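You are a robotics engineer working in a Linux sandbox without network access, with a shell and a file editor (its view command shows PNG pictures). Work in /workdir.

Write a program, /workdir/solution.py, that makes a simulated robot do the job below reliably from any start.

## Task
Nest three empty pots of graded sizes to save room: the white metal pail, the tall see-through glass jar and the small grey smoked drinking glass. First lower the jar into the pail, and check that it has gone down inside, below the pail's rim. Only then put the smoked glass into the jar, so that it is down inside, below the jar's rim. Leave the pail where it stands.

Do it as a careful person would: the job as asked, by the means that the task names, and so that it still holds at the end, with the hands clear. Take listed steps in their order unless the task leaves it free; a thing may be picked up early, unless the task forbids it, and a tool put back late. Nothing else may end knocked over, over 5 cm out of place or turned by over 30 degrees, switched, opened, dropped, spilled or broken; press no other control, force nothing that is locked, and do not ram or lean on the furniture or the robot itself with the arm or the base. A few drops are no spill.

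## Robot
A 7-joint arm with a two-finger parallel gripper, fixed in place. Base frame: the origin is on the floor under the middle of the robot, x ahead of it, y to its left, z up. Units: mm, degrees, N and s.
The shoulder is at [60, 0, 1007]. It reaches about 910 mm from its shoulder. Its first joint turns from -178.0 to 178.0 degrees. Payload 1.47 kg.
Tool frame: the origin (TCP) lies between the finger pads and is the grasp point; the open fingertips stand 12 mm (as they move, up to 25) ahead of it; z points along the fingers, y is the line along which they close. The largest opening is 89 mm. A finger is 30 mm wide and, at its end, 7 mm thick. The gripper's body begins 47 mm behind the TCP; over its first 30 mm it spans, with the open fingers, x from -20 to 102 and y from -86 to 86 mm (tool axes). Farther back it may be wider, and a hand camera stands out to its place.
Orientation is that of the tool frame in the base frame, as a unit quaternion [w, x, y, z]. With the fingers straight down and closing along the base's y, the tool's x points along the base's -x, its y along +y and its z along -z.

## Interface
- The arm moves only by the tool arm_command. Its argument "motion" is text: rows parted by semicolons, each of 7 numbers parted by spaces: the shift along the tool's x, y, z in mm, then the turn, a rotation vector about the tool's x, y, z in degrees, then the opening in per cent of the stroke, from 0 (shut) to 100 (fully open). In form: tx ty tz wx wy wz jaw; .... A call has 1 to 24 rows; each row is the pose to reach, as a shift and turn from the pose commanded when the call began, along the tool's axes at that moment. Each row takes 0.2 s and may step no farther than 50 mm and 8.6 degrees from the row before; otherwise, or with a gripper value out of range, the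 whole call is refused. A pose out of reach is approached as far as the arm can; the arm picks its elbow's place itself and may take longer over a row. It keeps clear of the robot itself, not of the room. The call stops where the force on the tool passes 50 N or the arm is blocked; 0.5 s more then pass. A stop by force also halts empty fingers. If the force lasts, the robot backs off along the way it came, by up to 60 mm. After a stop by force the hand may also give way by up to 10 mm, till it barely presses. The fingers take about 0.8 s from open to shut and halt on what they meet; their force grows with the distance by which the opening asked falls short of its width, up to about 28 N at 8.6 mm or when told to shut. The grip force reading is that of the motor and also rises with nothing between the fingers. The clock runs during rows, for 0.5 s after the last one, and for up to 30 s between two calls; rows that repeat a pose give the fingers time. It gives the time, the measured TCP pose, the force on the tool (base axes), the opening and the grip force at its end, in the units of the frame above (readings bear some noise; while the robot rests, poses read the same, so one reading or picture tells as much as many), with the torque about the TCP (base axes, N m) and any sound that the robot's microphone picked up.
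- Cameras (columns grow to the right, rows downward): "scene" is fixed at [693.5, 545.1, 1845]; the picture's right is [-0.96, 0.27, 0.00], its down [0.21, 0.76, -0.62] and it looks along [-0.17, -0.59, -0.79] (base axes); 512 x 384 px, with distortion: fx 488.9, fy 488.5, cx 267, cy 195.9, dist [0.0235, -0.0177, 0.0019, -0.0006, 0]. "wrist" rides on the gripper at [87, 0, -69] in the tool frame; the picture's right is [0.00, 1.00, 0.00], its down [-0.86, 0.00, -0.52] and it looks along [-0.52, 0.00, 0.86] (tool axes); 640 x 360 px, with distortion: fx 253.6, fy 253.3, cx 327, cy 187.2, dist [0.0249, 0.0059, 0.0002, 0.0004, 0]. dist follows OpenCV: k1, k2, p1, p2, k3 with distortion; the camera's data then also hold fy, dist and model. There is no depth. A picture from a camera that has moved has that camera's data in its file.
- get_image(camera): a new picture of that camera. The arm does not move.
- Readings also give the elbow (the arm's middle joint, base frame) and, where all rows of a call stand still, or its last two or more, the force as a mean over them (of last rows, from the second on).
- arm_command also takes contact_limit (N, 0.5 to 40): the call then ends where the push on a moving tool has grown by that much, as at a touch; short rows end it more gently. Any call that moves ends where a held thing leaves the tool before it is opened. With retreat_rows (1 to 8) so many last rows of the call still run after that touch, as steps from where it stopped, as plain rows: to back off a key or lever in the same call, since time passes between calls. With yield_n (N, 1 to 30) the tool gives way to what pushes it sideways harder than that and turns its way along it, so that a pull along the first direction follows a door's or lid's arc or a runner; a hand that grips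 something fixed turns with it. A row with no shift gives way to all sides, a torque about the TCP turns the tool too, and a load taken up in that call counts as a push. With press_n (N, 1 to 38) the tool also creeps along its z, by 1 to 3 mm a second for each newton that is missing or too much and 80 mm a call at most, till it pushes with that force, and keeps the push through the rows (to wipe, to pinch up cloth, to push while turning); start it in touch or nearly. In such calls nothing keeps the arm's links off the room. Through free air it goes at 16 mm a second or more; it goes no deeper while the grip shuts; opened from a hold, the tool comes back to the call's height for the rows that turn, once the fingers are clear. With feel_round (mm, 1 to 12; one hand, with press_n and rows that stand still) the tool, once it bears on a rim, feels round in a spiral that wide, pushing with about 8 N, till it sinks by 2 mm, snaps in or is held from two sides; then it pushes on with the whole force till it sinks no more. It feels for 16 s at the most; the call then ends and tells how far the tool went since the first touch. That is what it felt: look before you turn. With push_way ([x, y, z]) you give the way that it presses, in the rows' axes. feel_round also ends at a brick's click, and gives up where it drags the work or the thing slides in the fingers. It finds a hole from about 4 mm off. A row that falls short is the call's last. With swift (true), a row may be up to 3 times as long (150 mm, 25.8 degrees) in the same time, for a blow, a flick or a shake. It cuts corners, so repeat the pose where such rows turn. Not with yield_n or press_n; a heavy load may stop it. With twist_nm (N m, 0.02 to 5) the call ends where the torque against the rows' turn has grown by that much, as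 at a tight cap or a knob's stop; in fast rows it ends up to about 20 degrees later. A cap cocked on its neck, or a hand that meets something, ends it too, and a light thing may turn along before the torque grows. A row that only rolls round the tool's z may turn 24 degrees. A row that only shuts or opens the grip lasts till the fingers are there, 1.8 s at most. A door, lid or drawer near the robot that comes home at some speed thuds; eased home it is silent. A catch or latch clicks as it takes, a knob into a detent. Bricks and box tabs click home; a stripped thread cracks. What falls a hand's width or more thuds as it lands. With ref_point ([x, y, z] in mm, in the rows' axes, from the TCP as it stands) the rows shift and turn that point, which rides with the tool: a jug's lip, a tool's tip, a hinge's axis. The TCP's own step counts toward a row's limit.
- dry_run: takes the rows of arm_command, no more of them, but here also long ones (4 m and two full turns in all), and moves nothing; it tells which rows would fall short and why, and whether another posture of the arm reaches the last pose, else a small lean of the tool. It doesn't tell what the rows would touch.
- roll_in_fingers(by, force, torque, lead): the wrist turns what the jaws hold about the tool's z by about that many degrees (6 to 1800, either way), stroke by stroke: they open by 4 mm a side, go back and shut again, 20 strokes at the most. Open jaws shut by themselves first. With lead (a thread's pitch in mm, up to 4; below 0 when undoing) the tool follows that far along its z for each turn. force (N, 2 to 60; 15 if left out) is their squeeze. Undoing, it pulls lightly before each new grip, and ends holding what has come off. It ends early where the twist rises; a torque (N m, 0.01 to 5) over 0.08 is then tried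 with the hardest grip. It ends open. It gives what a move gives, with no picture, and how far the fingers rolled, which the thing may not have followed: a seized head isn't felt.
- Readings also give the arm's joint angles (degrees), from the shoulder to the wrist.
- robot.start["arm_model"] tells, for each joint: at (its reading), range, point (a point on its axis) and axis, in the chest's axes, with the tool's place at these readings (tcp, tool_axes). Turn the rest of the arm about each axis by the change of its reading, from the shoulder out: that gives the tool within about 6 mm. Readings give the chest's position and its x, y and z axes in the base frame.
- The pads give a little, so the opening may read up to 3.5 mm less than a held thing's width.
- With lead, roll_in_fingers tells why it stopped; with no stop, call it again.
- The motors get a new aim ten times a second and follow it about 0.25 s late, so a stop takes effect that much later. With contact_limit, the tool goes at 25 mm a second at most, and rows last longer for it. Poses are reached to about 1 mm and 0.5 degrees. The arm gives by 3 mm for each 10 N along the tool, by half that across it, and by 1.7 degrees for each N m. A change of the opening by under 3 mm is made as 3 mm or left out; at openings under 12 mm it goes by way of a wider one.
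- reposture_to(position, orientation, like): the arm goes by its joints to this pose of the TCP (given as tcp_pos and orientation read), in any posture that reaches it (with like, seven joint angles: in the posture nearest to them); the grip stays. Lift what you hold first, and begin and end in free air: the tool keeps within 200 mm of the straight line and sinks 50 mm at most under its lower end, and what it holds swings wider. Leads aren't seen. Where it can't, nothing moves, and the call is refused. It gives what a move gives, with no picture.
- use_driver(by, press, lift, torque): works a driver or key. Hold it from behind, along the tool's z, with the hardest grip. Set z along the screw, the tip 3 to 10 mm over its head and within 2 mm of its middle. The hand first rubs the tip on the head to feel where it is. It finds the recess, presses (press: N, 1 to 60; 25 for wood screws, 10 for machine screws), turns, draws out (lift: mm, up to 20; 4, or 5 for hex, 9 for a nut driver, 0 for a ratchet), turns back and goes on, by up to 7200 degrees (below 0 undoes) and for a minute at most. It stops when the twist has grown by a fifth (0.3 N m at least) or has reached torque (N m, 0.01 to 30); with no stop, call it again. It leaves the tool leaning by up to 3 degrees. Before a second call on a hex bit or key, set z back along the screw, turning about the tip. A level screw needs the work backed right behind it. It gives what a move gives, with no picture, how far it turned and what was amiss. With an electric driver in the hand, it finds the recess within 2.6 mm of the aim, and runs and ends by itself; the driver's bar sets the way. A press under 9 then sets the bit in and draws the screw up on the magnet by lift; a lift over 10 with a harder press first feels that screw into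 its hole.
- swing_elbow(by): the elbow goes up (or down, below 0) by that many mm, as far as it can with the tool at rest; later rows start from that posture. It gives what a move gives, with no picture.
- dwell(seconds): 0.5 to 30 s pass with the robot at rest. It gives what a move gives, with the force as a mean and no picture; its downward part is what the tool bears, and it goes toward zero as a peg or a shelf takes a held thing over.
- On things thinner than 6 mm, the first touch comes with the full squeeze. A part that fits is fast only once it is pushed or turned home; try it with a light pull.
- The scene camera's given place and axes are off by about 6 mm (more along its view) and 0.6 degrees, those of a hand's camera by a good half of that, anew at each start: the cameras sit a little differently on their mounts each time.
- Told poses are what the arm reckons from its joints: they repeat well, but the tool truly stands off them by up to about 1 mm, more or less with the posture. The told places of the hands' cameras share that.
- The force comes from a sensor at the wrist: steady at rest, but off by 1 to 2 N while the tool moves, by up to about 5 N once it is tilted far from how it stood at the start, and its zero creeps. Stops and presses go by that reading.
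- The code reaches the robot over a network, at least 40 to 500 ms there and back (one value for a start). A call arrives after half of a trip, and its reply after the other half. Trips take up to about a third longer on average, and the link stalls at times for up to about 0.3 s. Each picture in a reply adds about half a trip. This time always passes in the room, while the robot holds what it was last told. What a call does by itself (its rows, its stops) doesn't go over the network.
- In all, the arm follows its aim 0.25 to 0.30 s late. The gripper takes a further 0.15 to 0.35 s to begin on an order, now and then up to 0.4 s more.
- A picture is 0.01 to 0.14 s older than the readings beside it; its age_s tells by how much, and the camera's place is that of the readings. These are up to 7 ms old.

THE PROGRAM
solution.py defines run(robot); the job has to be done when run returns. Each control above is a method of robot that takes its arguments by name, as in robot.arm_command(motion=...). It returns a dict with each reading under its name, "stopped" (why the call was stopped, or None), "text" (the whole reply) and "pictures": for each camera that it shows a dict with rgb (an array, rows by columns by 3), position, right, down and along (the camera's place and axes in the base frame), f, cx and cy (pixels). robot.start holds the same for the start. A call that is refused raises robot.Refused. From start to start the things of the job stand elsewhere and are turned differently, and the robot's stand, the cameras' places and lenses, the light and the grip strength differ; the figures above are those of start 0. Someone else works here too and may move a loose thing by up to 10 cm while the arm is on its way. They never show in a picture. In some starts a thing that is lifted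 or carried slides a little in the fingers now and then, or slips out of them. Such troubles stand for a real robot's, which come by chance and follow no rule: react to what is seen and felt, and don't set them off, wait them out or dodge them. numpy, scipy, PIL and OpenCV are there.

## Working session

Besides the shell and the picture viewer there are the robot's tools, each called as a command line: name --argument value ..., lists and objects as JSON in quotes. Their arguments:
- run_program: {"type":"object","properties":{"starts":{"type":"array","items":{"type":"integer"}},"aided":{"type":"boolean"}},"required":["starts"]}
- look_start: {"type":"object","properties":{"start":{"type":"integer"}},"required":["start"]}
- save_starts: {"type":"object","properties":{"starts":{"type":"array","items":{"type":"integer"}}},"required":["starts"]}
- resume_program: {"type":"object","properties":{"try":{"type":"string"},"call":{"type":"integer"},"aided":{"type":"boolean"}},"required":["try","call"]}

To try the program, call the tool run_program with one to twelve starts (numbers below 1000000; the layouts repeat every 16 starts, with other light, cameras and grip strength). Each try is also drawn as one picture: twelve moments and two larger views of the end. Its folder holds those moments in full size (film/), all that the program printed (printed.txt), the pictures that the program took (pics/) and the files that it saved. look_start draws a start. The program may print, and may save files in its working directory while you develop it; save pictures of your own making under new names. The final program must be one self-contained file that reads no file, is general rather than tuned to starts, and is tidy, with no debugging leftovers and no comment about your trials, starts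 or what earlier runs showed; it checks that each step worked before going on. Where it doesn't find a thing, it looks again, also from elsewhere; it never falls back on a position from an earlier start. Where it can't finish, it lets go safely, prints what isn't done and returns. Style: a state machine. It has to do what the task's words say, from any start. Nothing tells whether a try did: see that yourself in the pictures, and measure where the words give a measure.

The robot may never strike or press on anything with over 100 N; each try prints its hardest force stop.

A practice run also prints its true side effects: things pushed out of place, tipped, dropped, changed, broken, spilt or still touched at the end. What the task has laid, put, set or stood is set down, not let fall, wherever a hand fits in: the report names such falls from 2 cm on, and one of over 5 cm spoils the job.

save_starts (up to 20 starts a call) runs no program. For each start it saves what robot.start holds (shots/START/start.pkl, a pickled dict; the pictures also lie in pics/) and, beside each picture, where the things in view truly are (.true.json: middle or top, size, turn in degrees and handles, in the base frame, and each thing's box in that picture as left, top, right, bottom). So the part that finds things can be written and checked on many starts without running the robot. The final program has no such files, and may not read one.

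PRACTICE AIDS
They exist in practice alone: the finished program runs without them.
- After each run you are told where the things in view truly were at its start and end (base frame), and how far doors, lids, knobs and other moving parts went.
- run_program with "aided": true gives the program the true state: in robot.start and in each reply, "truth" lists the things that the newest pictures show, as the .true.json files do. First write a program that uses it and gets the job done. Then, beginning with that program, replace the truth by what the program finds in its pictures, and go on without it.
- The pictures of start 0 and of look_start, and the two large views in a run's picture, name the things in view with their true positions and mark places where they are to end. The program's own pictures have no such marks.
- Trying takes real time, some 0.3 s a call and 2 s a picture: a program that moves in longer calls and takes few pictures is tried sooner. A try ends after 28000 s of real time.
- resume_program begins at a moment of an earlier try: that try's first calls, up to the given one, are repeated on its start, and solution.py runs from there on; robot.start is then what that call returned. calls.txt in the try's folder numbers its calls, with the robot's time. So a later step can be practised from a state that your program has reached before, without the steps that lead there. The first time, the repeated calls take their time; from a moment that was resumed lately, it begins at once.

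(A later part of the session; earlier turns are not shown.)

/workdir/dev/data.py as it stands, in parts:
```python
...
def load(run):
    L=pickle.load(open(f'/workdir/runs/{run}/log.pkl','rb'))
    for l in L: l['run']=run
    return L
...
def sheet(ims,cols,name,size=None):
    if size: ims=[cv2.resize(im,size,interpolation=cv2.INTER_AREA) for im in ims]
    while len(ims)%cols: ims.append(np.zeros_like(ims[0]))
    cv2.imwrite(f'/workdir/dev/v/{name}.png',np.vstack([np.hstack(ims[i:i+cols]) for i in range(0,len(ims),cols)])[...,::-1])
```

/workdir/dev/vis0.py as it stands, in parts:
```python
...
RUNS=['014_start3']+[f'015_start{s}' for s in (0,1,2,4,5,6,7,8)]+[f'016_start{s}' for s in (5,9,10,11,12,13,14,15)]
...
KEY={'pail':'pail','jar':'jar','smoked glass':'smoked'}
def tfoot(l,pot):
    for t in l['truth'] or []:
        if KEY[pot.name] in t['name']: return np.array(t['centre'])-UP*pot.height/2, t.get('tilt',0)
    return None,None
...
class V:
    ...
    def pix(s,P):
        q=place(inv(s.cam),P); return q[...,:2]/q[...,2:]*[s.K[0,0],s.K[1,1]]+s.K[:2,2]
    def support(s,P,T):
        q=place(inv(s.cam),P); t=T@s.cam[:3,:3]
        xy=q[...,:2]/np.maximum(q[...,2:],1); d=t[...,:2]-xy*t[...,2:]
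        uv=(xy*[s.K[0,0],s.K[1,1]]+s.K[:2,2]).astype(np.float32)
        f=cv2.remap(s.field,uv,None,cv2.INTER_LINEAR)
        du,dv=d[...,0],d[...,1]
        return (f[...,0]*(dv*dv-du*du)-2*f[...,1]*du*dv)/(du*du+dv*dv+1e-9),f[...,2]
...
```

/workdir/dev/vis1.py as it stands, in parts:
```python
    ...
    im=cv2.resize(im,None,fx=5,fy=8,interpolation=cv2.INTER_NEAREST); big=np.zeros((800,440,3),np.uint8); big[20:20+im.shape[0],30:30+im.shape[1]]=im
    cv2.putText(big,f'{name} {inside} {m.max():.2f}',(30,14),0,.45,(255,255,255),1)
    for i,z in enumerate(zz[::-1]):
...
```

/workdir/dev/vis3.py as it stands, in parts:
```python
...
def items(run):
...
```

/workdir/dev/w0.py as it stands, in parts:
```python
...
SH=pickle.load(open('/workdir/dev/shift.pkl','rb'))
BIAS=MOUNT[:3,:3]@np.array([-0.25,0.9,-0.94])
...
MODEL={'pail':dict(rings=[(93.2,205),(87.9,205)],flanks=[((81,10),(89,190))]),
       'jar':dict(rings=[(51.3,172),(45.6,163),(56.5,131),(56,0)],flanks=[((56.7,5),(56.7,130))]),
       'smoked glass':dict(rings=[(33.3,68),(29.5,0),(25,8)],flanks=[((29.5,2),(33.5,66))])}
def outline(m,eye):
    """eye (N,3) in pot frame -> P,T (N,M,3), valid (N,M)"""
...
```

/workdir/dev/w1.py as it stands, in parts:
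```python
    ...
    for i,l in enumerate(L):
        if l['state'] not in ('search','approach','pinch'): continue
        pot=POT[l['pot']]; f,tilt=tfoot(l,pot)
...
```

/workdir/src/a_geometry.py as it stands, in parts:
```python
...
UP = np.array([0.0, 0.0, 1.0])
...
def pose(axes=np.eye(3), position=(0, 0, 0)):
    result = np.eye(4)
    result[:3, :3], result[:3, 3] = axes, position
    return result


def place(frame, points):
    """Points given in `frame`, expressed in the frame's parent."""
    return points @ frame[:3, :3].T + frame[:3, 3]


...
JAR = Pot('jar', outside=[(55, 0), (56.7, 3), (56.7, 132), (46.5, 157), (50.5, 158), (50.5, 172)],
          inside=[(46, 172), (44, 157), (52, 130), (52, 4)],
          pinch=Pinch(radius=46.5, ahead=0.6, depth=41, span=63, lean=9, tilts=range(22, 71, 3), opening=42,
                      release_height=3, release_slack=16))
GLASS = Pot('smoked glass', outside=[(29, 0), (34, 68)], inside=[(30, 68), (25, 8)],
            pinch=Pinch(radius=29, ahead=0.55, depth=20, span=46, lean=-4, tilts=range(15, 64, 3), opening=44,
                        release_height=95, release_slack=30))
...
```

```bash
cd /workdir && cat > dev/w3.py <<'EOF'
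exec(open('/workdir/dev/w0.py').read().split("if __name__=='__main__':\n  for run in RUNS:\n    L=load(run); views")[0])
DL=pickle.load(open('/workdir/dev/delta.pkl','rb'))
def delta(x): return pose(Rotation.from_rotvec(x[3:],degrees=True).as_matrix(),x[:3])
ims=[]
for run in ['015_start1','015_start6','016_start12']:
    L=load(run)
    print([t for t in L[10]['truth'] if 'jar' in t['name']])
    for l in [l for l in L if l['state'] in('pinch','lift','insert') and l['pot']=='jar'][:3:2]:
        v=V(l,SH[run]); v.cam=v.cam@delta(DL[run])
        f,tilt=tfoot(l,JAR)
        im=cv2.resize(v.rgb[100:,250:],None,fx=2.4,fy=2.4,interpolation=cv2.INTER_CUBIC)
        im=(np.clip((im/255.)**0.7,0,1)*255).astype(np.uint8)
        for (r,z),c in zip(MODEL['jar']['rings'],[(255,0,0),(0,255,0),(0,128,255),(255,255,0)]):
            for p in (v.pix(f+r*C+UP*z)-[250,100]+.5)*2.4-.5: cv2.circle(im,tuple(np.round(p).astype(int)),2,c,-1)
        ims.append(im)
sheet(ims,2,'a')
EOF
python3 dev/w3.py
```

```text
[{'name': 'tall glass jar', 'centre': [813.0, -115.0, 1066.0], 'size': [114.0, 109.0, 172.0], 'yaw': 146.0, 'tilt': 3, 'foot_top_z': [976.0, 1155.0]}]
[{'name': 'tall glass jar', 'centre': [814.0, -153.0, 1066.0], 'size': [114.0, 109.0, 172.0], 'yaw': -151.0, 'tilt': 2, 'foot_top_z': [977.0, 1154.0]}]
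[{'name': 'tall glass jar', 'centre': [780.0, -95.0, 1063.0], 'size': [114.0, 109.0, 172.0], 'yaw': 57.0, 'tilt': 0, 'foot_top_z': [977.0, 1149.0]}]
```

View /workdir/dev/v/a.png

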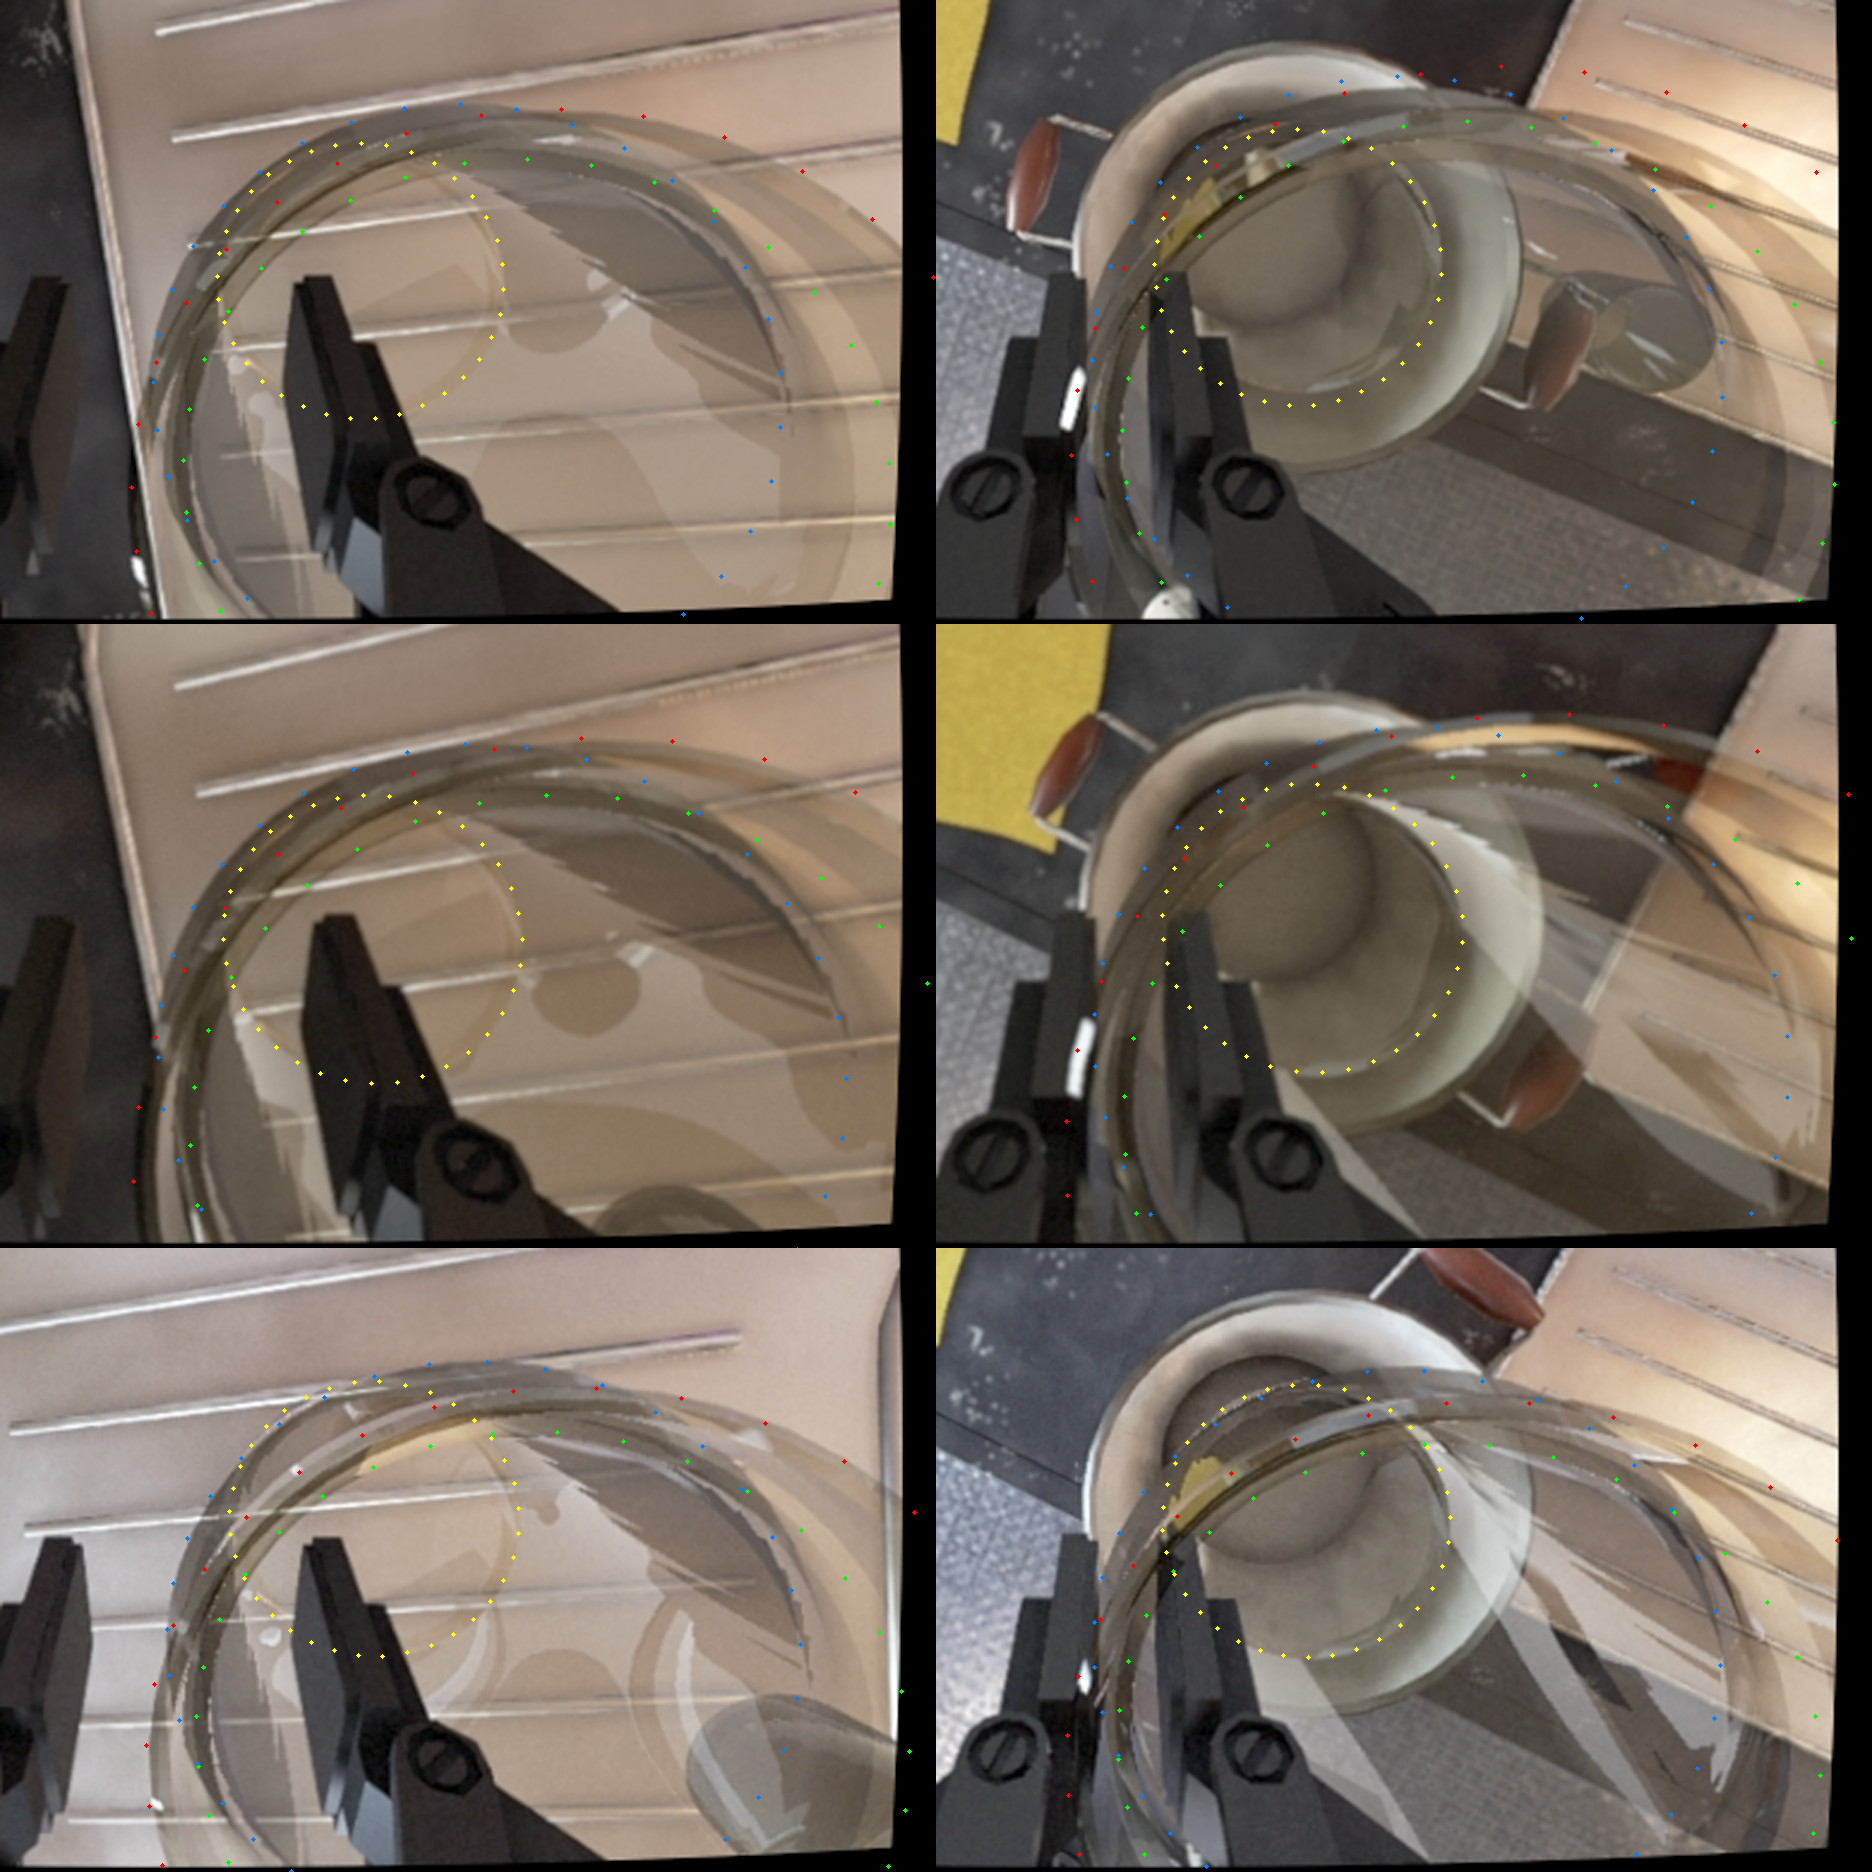

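```bash
cd /workdir && cat > dev/w4.py <<'EOF'
exec(open('/workdir/dev/w0.py').read().split("if __name__=='__main__':\n  for run in RUNS:\n    L=load(run); views")[0])
DL=pickle.load(open('/workdir/dev/delta.pkl','rb'))
def delta(x): return pose(Rotation.from_rotvec(x[3:],degrees=True).as_matrix(),x[:3])
ang=np.radians(np.arange(0,360,5)); C=np.c_[np.cos(ang),np.sin(ang),0*ang]; Tn=np.c_[-np.sin(ang),np.cos(ang),0*ang]
grids={'jar':(np.arange(35,64,.5),np.r_[np.arange(-8,16,1.),np.arange(116,182,1.)]),'smoked glass':(np.arange(18,40,.5),np.r_[np.arange(-8,24,1.),np.arange(55,76,1.)])}
acc={}
for run in RUNS:
    L=load(run)
    for i,l in enumerate(L):
        if l['state'] not in('approach','pinch'): continue
        key=l['state']+('2' if l['state']=='approach' and L[i-1]['state']=='approach' else '')
        if key=='approach': continue
        v=V(l,SH[run],eps=0.006); v.cam=v.cam@delta(DL[run])
        pot=JAR if l['pot']=='jar' else GLASS
        f,tilt=tfoot(l,pot)
        rr,zz=grids[pot.name]
        P=(rr[None,:,None,None]*C+zz[:,None,None,None]*UP+f).reshape(-1,72,3)
        s,w=v.support(P,np.broadcast_to(Tn,P.shape))
        a=acc.setdefault((pot.name,key),[0,0]); a[0]=a[0]+s.sum(1).reshape(len(zz),-1); a[1]=a[1]+w.sum(1).reshape(len(zz),-1)
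ims=[]
for (name,inside),(s,w) in sorted(acc.items()):
    m=s/w; rr,zz=grids[name]
    im=cv2.applyColorMap((np.clip(m/m.max(),0,1)*255).astype(np.uint8),cv2.COLORMAP_VIRIDIS)[::-1,:,::-1]
    im=cv2.resize(im,None,fx=6,fy=8,interpolation=cv2.INTER_NEAREST); big=np.zeros((800,440,3),np.uint8); big[20:20+im.shape[0],30:30+im.shape[1]]=im
    cv2.putText(big,f'{name} {inside} {m.max():.2f}',(30,14),0,.45,(255,255,255),1)
    for i,z in enumerate(zz[::-1]):
        if z%5==0: cv2.putText(big,str(int(z)),(0,28+i*8),0,.35,(255,255,255),1)
    for i,r in enumerate(rr):
        if r%5==0: cv2.putText(big,str(int(r)),(26+i*6,32+im.shape[0]),0,.35,(255,255,255),1)
    ims.append(big)
    pk=(m==ndimage.maximum_filter(m,(5,5)))&(m>0.3*m.max())
    print(name,inside,[(float(rr[j]),float(zz[i]),round(float(m[i,j]),2)) for i,j in zip(*np.nonzero(pk))])
sheet(ims,4,'a')
EOF
python3 dev/w4.py
```

```text
jar approach2 [(57.5, -7.0, 0.69), (39.0, 116.0, 0.67), (57.5, 121.0, 0.85), (42.5, 125.0, 0.34), (41.5, 135.0, 0.34), (56.0, 136.0, 0.93), (51.5, 139.0, 0.89), (40.5, 146.0, 0.35), (50.0, 150.0, 1.0), (45.0, 158.0, 0.97), (47.5, 163.0, 0.73), (51.0, 173.0, 0.81), (46.0, 176.0, 0.59)]
jar pinch [(52.0, -6.0, 0.45), (53.5, 7.0, 0.46), (42.0, 116.0, 0.44), (47.5, 124.0, 0.35), (42.5, 133.0, 0.28), (56.5, 134.0, 0.85), (49.5, 142.0, 0.68), (48.0, 145.0, 0.69), (50.5, 149.0, 0.67), (45.0, 151.0, 0.66), (55.5, 153.0, 0.57), (48.0, 155.0, 0.71), (44.5, 159.0, 0.9), (48.0, 161.0, 0.75), (51.5, 171.0, 0.82), (48.5, 172.0, 0.75), (41.0, 173.0, 0.31), (55.5, 174.0, 0.29), (42.0, 178.0, 0.35), (49.5, 178.0, 0.73)]
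smoked glass approach2 [(29.5, -4.0, 0.94), (33.5, 68.0, 1.23)]
smoked glass pinch [(29.5, -3.0, 0.8), (27.0, 3.0, 0.4), (23.5, 11.0, 0.5), (30.5, 56.0, 0.41), (33.5, 68.0, 1.13), (31.5, 70.0, 0.93)]
```

View /workdir/dev/v/a.png

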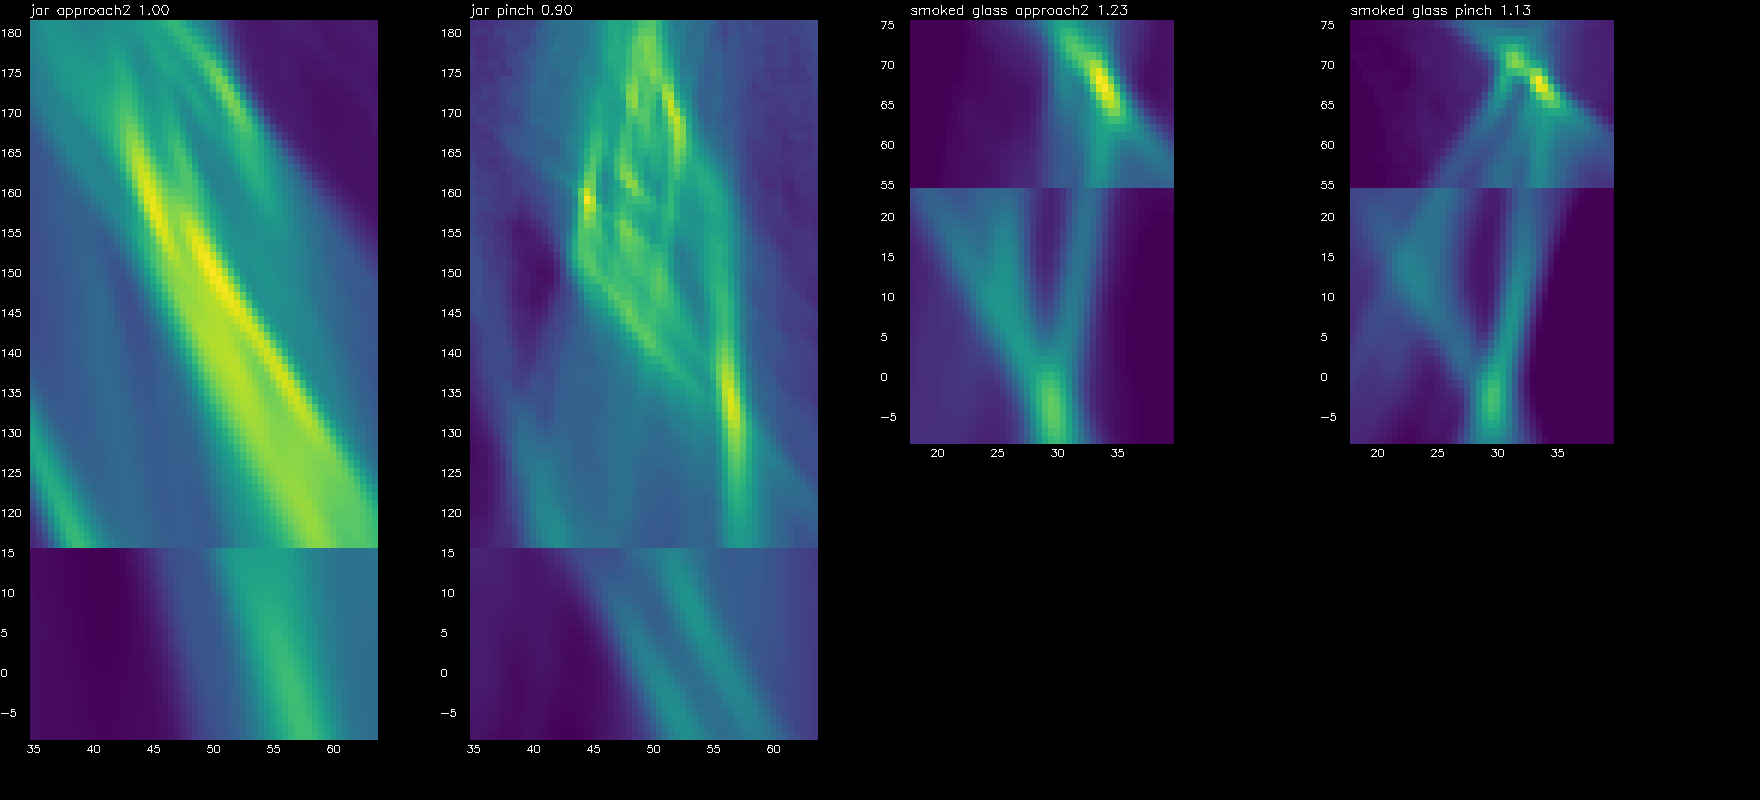

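```bash
cd /workdir && cat > dev/w5.py <<'EOF'
exec(open('/workdir/dev/w0.py').read().split("if __name__=='__main__':\n  for run in RUNS:\n    L=load(run); views")[0])
np.set_printoptions(suppress=True,linewidth=200)
MODEL['jar']['rings']=[(51.4,171.5),(48.5,172),(44.6,159),(48,161),(56.3,134),(55,3)]
MODEL['smoked glass']['rings']=[(33.5,68),(31.3,70),(29.5,-1),(24,10)]
def score_poses(v,m,R,f):
    eye=np.einsum('nij,ni->nj',R,v.cam[:3,3]-f)
    P,T,W=outline(m,eye)
    s,w=v.support((P@R.transpose(0,2,1)+f[:,None]).astype(np.float32),(T@R.transpose(0,2,1)).astype(np.float32))
    return (s*W).sum(1)/((w*W).sum(1)+0.3*36*len(m['rings']))
SPREAD={'jar':np.array([2,1.5,8,3,6]),'smoked glass':np.array([2,1.5,6,3,9])}
def held(v,pot,hold,hand,prior=0.006,n=1500):
    base=hand@hold; piv=place(inv(hold),np.array([0,0,8.]))
    sp=SPREAD[pot.name]
    def poses(x):
        R=Rotation.from_rotvec(np.c_[x[:,3:],0*x[:,0]],degrees=True).as_matrix()
        f=piv-R@piv+x[:,:3]
        return base[:3,:3]@R,place(base,f)
    def merit(x): return score_poses(v,MODEL[pot.name],*poses(x))-prior*((x/sp)**2).sum(1)
    rng=np.random.default_rng(0)
    X=rng.normal(size=(n,5))*sp; X[0]=0; S=merit(X)
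    for k in (0.4,0.25,0.15,0.1,0.05):
        top=X[np.argsort(-S)[:30]]; X=np.vstack([top,np.repeat(top,15,0)+rng.normal(size=(450,5))*sp*k]); S=merit(X)
    x=X[S.argmax()]; R,f=poses(x[None]); return pose(R[0],f[0]),x,S.max()
if __name__=='__main__':
  from collections import defaultdict
  E=defaultdict(list)
  eps=float(sys.argv[1]); s1=float(sys.argv[2])
  for run in RUNS:
    L=load(run); first=None
    for i,l in enumerate(L):
        pot=JAR if l['pot']=='jar' else GLASS
        if l['hold'] is None: continue
        if l['state']=='lift': first=l['hold']
        v=V(l,SH[run]+BIAS,eps=eps,s1=s1)
        t=[t for t in l['truth'] if KEY[pot.name] in t['name']]
        if not t: continue
        t=t[0]; t0=time.time()
        P,x,s=held(v,pot,first,l['pose'])
        B=l['pose']@first
        e=B[:3,:3].T@(place(P,UP*pot.height/2)-t['centre']); d=B[:3,:3].T@(t['centre']-place(B,UP*pot.height/2))
        tilt=np.degrees(np.arccos(P[2,2])); key=l['state']+('2' if l['state']==L[i-1]['state'] else '')
        E[pot.name,key].append((*e,tilt-t.get('tilt',0),s))
        if len(sys.argv)>3 or norm(e)>6: print(run,l['n'],pot.name[0],key,'s %.2f'%s,'x',x.round(1),'true d',d.round(0),'err',e.round(1),'tilt %.0f'%tilt,t.get('tilt'),'%.1fs'%(time.time()-t0))
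  for k,a in E.items():
    a=np.array(a); print(k,len(a),'mean',a.mean(0).round(2),'sd',a.std(0).round(2),'max',abs(a[:,:4]).max(0).round(1),'min s',a[:,4].min().round(2))
EOF
(python3 dev/w5.py 0.006 0.8 > /tmp/a1 &  python3 dev/w5.py 0.006 1.3 > /tmp/a2; wait); cat /tmp/a1 /tmp/a2
```

```text
015_start7 37 j insert s 0.35 x [ -1.3  -0.8 -11.6  -2.5  -0.1] true d [ 13.   9. -14.] err [-13.9 -12.7   5.1] tilt 8 3 0.1s
016_start5 29 j insert s 0.44 x [ 2.1 -0.2 -1.9 -5.4  3.5] true d [ 3. -0.  1.] err [-3.9 -5.4  2.1] tilt 7 0 0.1s
016_start9 58 s insert s 0.49 x [ 0.4  1.3 -3.7 -4.9 13.7] true d [-0. -0.  2.] err [-6.  -0.9 -2.4] tilt 14 2 0.1s
016_start10 38 j insert s 0.45 x [ 0.1 -0.4 -3.5 -3.5  4. ] true d [ 3. -0.  2.] err [-6.5 -3.5 -1.6] tilt 6 9 0.1s
016_start11 25 j lift s 0.45 x [ 3.   0.9 -0.8  1.2 -7.2] true d [ 4. -0.  2.] err [ 7.   2.4 -4. ] tilt 11 4 0.1s
016_start15 27 j carry s 0.41 x [  1.8  -1.6 -10.6  -0.2  -1.6] true d [14.  3. -4.] err [-10.5  -5.3  -6.4] tilt 22 28 0.1s
016_start15 29 j insert s 0.42 x [ 4.6  0.5 -6.4 -1.8 -1.2] true d [14.  3. -5.] err [-8.6 -4.8  0.2] tilt 4 4 0.1s
('jar', 'lift') 16 mean [ 0.66  0.12 -0.27  0.88  0.53] sd [1.99 1.01 1.19 1.92 0.04] max [7.  2.4 4.  7.3] min s 0.45
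('jar', 'carry') 16 mean [-0.45 -0.18 -0.27 -0.28  0.53] sd [2.75 1.4  1.73 1.65 0.05] max [10.5  5.3  6.4  6.5] min s 0.41
('jar', 'insert') 16 mean [-2.06 -1.72  0.33  0.74  0.52] sd [4.04 3.43 1.58 2.16 0.07] max [13.9 12.7  5.1  6.7] min s 0.35
('jar', 'insert2') 16 mean [-0.01  0.71  0.46  0.31  0.6 ] sd [0.71 0.83 0.72 0.52 0.07] max [1.6 2.8 1.5 1.4] min s 0.45
('smoked glass', 'lift') 16 mean [ 0.65 -0.2  -0.08  0.18  0.67] sd [0.73 0.73 0.92 0.82 0.06] max [1.8 1.9 2.5 2. ] min s 0.56
('smoked glass', 'carry') 16 mean [ 0.65  0.12 -0.12  0.05  0.69] sd [1.01 0.85 1.27 0.63 0.06] max [2.  1.9 3.1 1.1] min s 0.54
('smoked glass', 'insert') 16 mean [-0.74 -0.36 -1.1   0.93  0.54] sd [1.62 1.17 1.28 3.08 0.04] max [ 6.   3.   3.6 12.5] min s 0.46
('smoked glass', 'insert2') 16 mean [-0.03  0.05 -0.09  0.59  0.57] sd [1.47 0.9  1.78 3.19 0.04] max [ 4.8  2.1  3.8 12.7] min s 0.48
015_start6 25 j lift s 0.43 x [ 1.6  2.  -2.5 -0.  -5.4] true d [4. 1. 2.] err [ 3.3  0.6 -5.4] tilt 7 2 0.1s
015_start7 37 j insert s 0.35 x [ -1.2  -1.  -11.6  -2.4  -0.3] true d [ 13.   9. -14.] err [-13.6 -12.7   4.9] tilt 8 3 0.1s
016_start10 38 j insert s 0.43 x [-0.6 -0.4 -4.2 -3.6  3.7] true d [ 3. -0.  2.] err [-6.9 -3.6 -2.3] tilt 6 9 0.1s
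016_start15 27 j carry s 0.41 x [  1.5  -2.  -10.5  -0.2  -2.3] true d [14.  3. -4.] err [-10.1  -5.7  -6.3] tilt 22 28 0.2s
016_start15 29 j insert s 0.40 x [  0.6   0.8 -10.2  -1.7  -2.4] true d [14.  3. -5.] err [-11.3  -4.4  -3.7] tilt 3 4 0.1s
('jar', 'lift') 16 mean [ 0.55 -0.07 -0.41  0.83  0.5 ] sd [1.4  0.88 1.64 1.36 0.04] max [3.3 1.6 5.4 5. ] min s 0.43
('jar', 'carry') 16 mean [-0.45 -0.33 -0.42 -0.24  0.51] sd [2.63 1.47 1.74 1.51 0.05] max [10.1  5.7  6.3  5.8] min s 0.41
('jar', 'insert') 16 mean [-2.02 -1.73 -0.36  0.71  0.49] sd [4.31 3.33 1.82 1.78 0.07] max [13.6 12.7  4.9  5.1] min s 0.35
('jar', 'insert2') 16 mean [0.21 0.69 0.39 0.25 0.57] sd [0.91 0.87 0.76 0.7  0.06] max [1.7 3.  1.6 2.2] min s 0.46
('smoked glass', 'lift') 16 mean [ 0.66 -0.18 -0.09  0.21  0.65] sd [0.77 0.75 0.95 0.69 0.06] max [1.9 1.8 2.1 1.9] min s 0.55
('smoked glass', 'carry') 16 mean [ 0.63  0.02 -0.05  0.18  0.66] sd [0.96 0.76 1.12 0.63 0.05] max [2.2 1.6 2.6 1.1] min s 0.55
('smoked glass', 'insert') 16 mean [-0.28 -0.31 -0.71 -0.05  0.52] sd [0.93 0.92 0.86 0.61 0.04] max [1.9 2.5 2.  1.8] min s 0.45
('smoked glass', 'insert2') 16 mean [ 0.07  0.14 -0.21 -0.42  0.54] sd [0.95 0.95 1.89 0.64 0.04] max [2.  2.5 3.8 1.7] min s 0.48
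```

```bash
cd /workdir && cat > dev/w6.py <<'EOF'
exec(open('/workdir/dev/w5.py').read().split("if __name__=='__main__':\n  from coll")[0])
ims=[]
for run,n in [('015_start7',37),('016_start15',27),('016_start15',29),('016_start10',38)]:
    L=load(run); l=[l for l in L if l['n']==n][0]; first=[k for k in L if k['state']=='lift' and k['n']<=n][-1]['hold']
    v=V(l,SH[run]+BIAS,eps=0.006,s1=1.3)
    t=[t for t in l['truth'] if 'jar' in t['name']][0]; print(t,l['gap'])
    for sp,prior in (([2,1.5,8,3,6],0.006),([5,3,12,6,8],0.002)):
        SPREAD['jar']=np.array(sp)
        P,x,s=held(v,JAR,first,l['pose'],prior,20000)
        print(x.round(1),round(s,3),((l['pose']@first)[:3,:3].T@(place(P,UP*86)-t['centre'])).round(1))
    im=cv2.resize(v.rgb[100:,250:],None,fx=2.4,fy=2.4,interpolation=cv2.INTER_CUBIC)
    im=(np.clip((im/255.)**0.7,0,1)*255).astype(np.uint8)
    for (r,z),c in zip(MODEL['jar']['rings'],[(255,0,0),(255,0,255),(0,255,0),(0,255,255),(0,128,255),(255,255,0)]):
        for p in (v.pix(place(P,r*C+UP*z))-[250,100]+.5)*2.4-.5: cv2.circle(im,tuple(np.round(p).astype(int)),2,c,-1)
    ims.append(im)
sheet(ims,2,'a')
EOF
python3 dev/w6.py
```

```text
{'name': 'tall glass jar', 'centre': [575.0, -108.0, 1232.0], 'size': [114.0, 109.0, 172.0], 'yaw': -80.0, 'tilt': 3, 'foot_top_z': [1143.0, 1320.0]} 12.0
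[ -1.3  -0.8 -11.8  -2.5  -0.3] 0.343 [-13.7 -12.7   4.8]
[ 5.3  4.2 -9.7  5.4 -7. ] 0.442 [0.3 0.9 0.4]
{'name': 'tall glass jar', 'centre': [785.0, -169.0, 1260.0], 'size': [114.0, 109.0, 172.0], 'yaw': 172.0, 'tilt': 28, 'foot_top_z': [1157.0, 1364.0]} 11.8
[  1.4  -2.  -10.9  -0.3  -2.2] 0.409 [-10.2  -5.7  -6.6]
[ 5.7  1.5 -1.6  1.6 -7.8] 0.501 [ 0.1 -0.2  1. ]
{'name': 'tall glass jar', 'centre': [632.0, 47.0, 1242.0], 'size': [114.0, 109.0, 172.0], 'yaw': -160.0, 'tilt': 4, 'foot_top_z': [1153.0, 1332.0]} 11.8
[ 6.4  1.1 -4.2  1.5 -7.6] 0.446 [ 0.1 -0.8 -0.5]
[ 6.1  2.2 -2.6  1.3 -7.8] 0.523 [-0.   0.2  1.3]
{'name': 'tall glass jar', 'centre': [364.0, 601.0, 1241.0], 'size': [114.0, 109.0, 172.0], 'yaw': 115.0, 'tilt': 9, 'foot_top_z': [1143.0, 1338.0]} 13.5
[-0.1 -0.3 -3.9 -3.7  3.8] 0.435 [-6.5 -3.5 -1.9]
[ 4.8 -1.2 -5.3 -3.4  5.7] 0.455 [-3.5 -4.2 -3.2]
```

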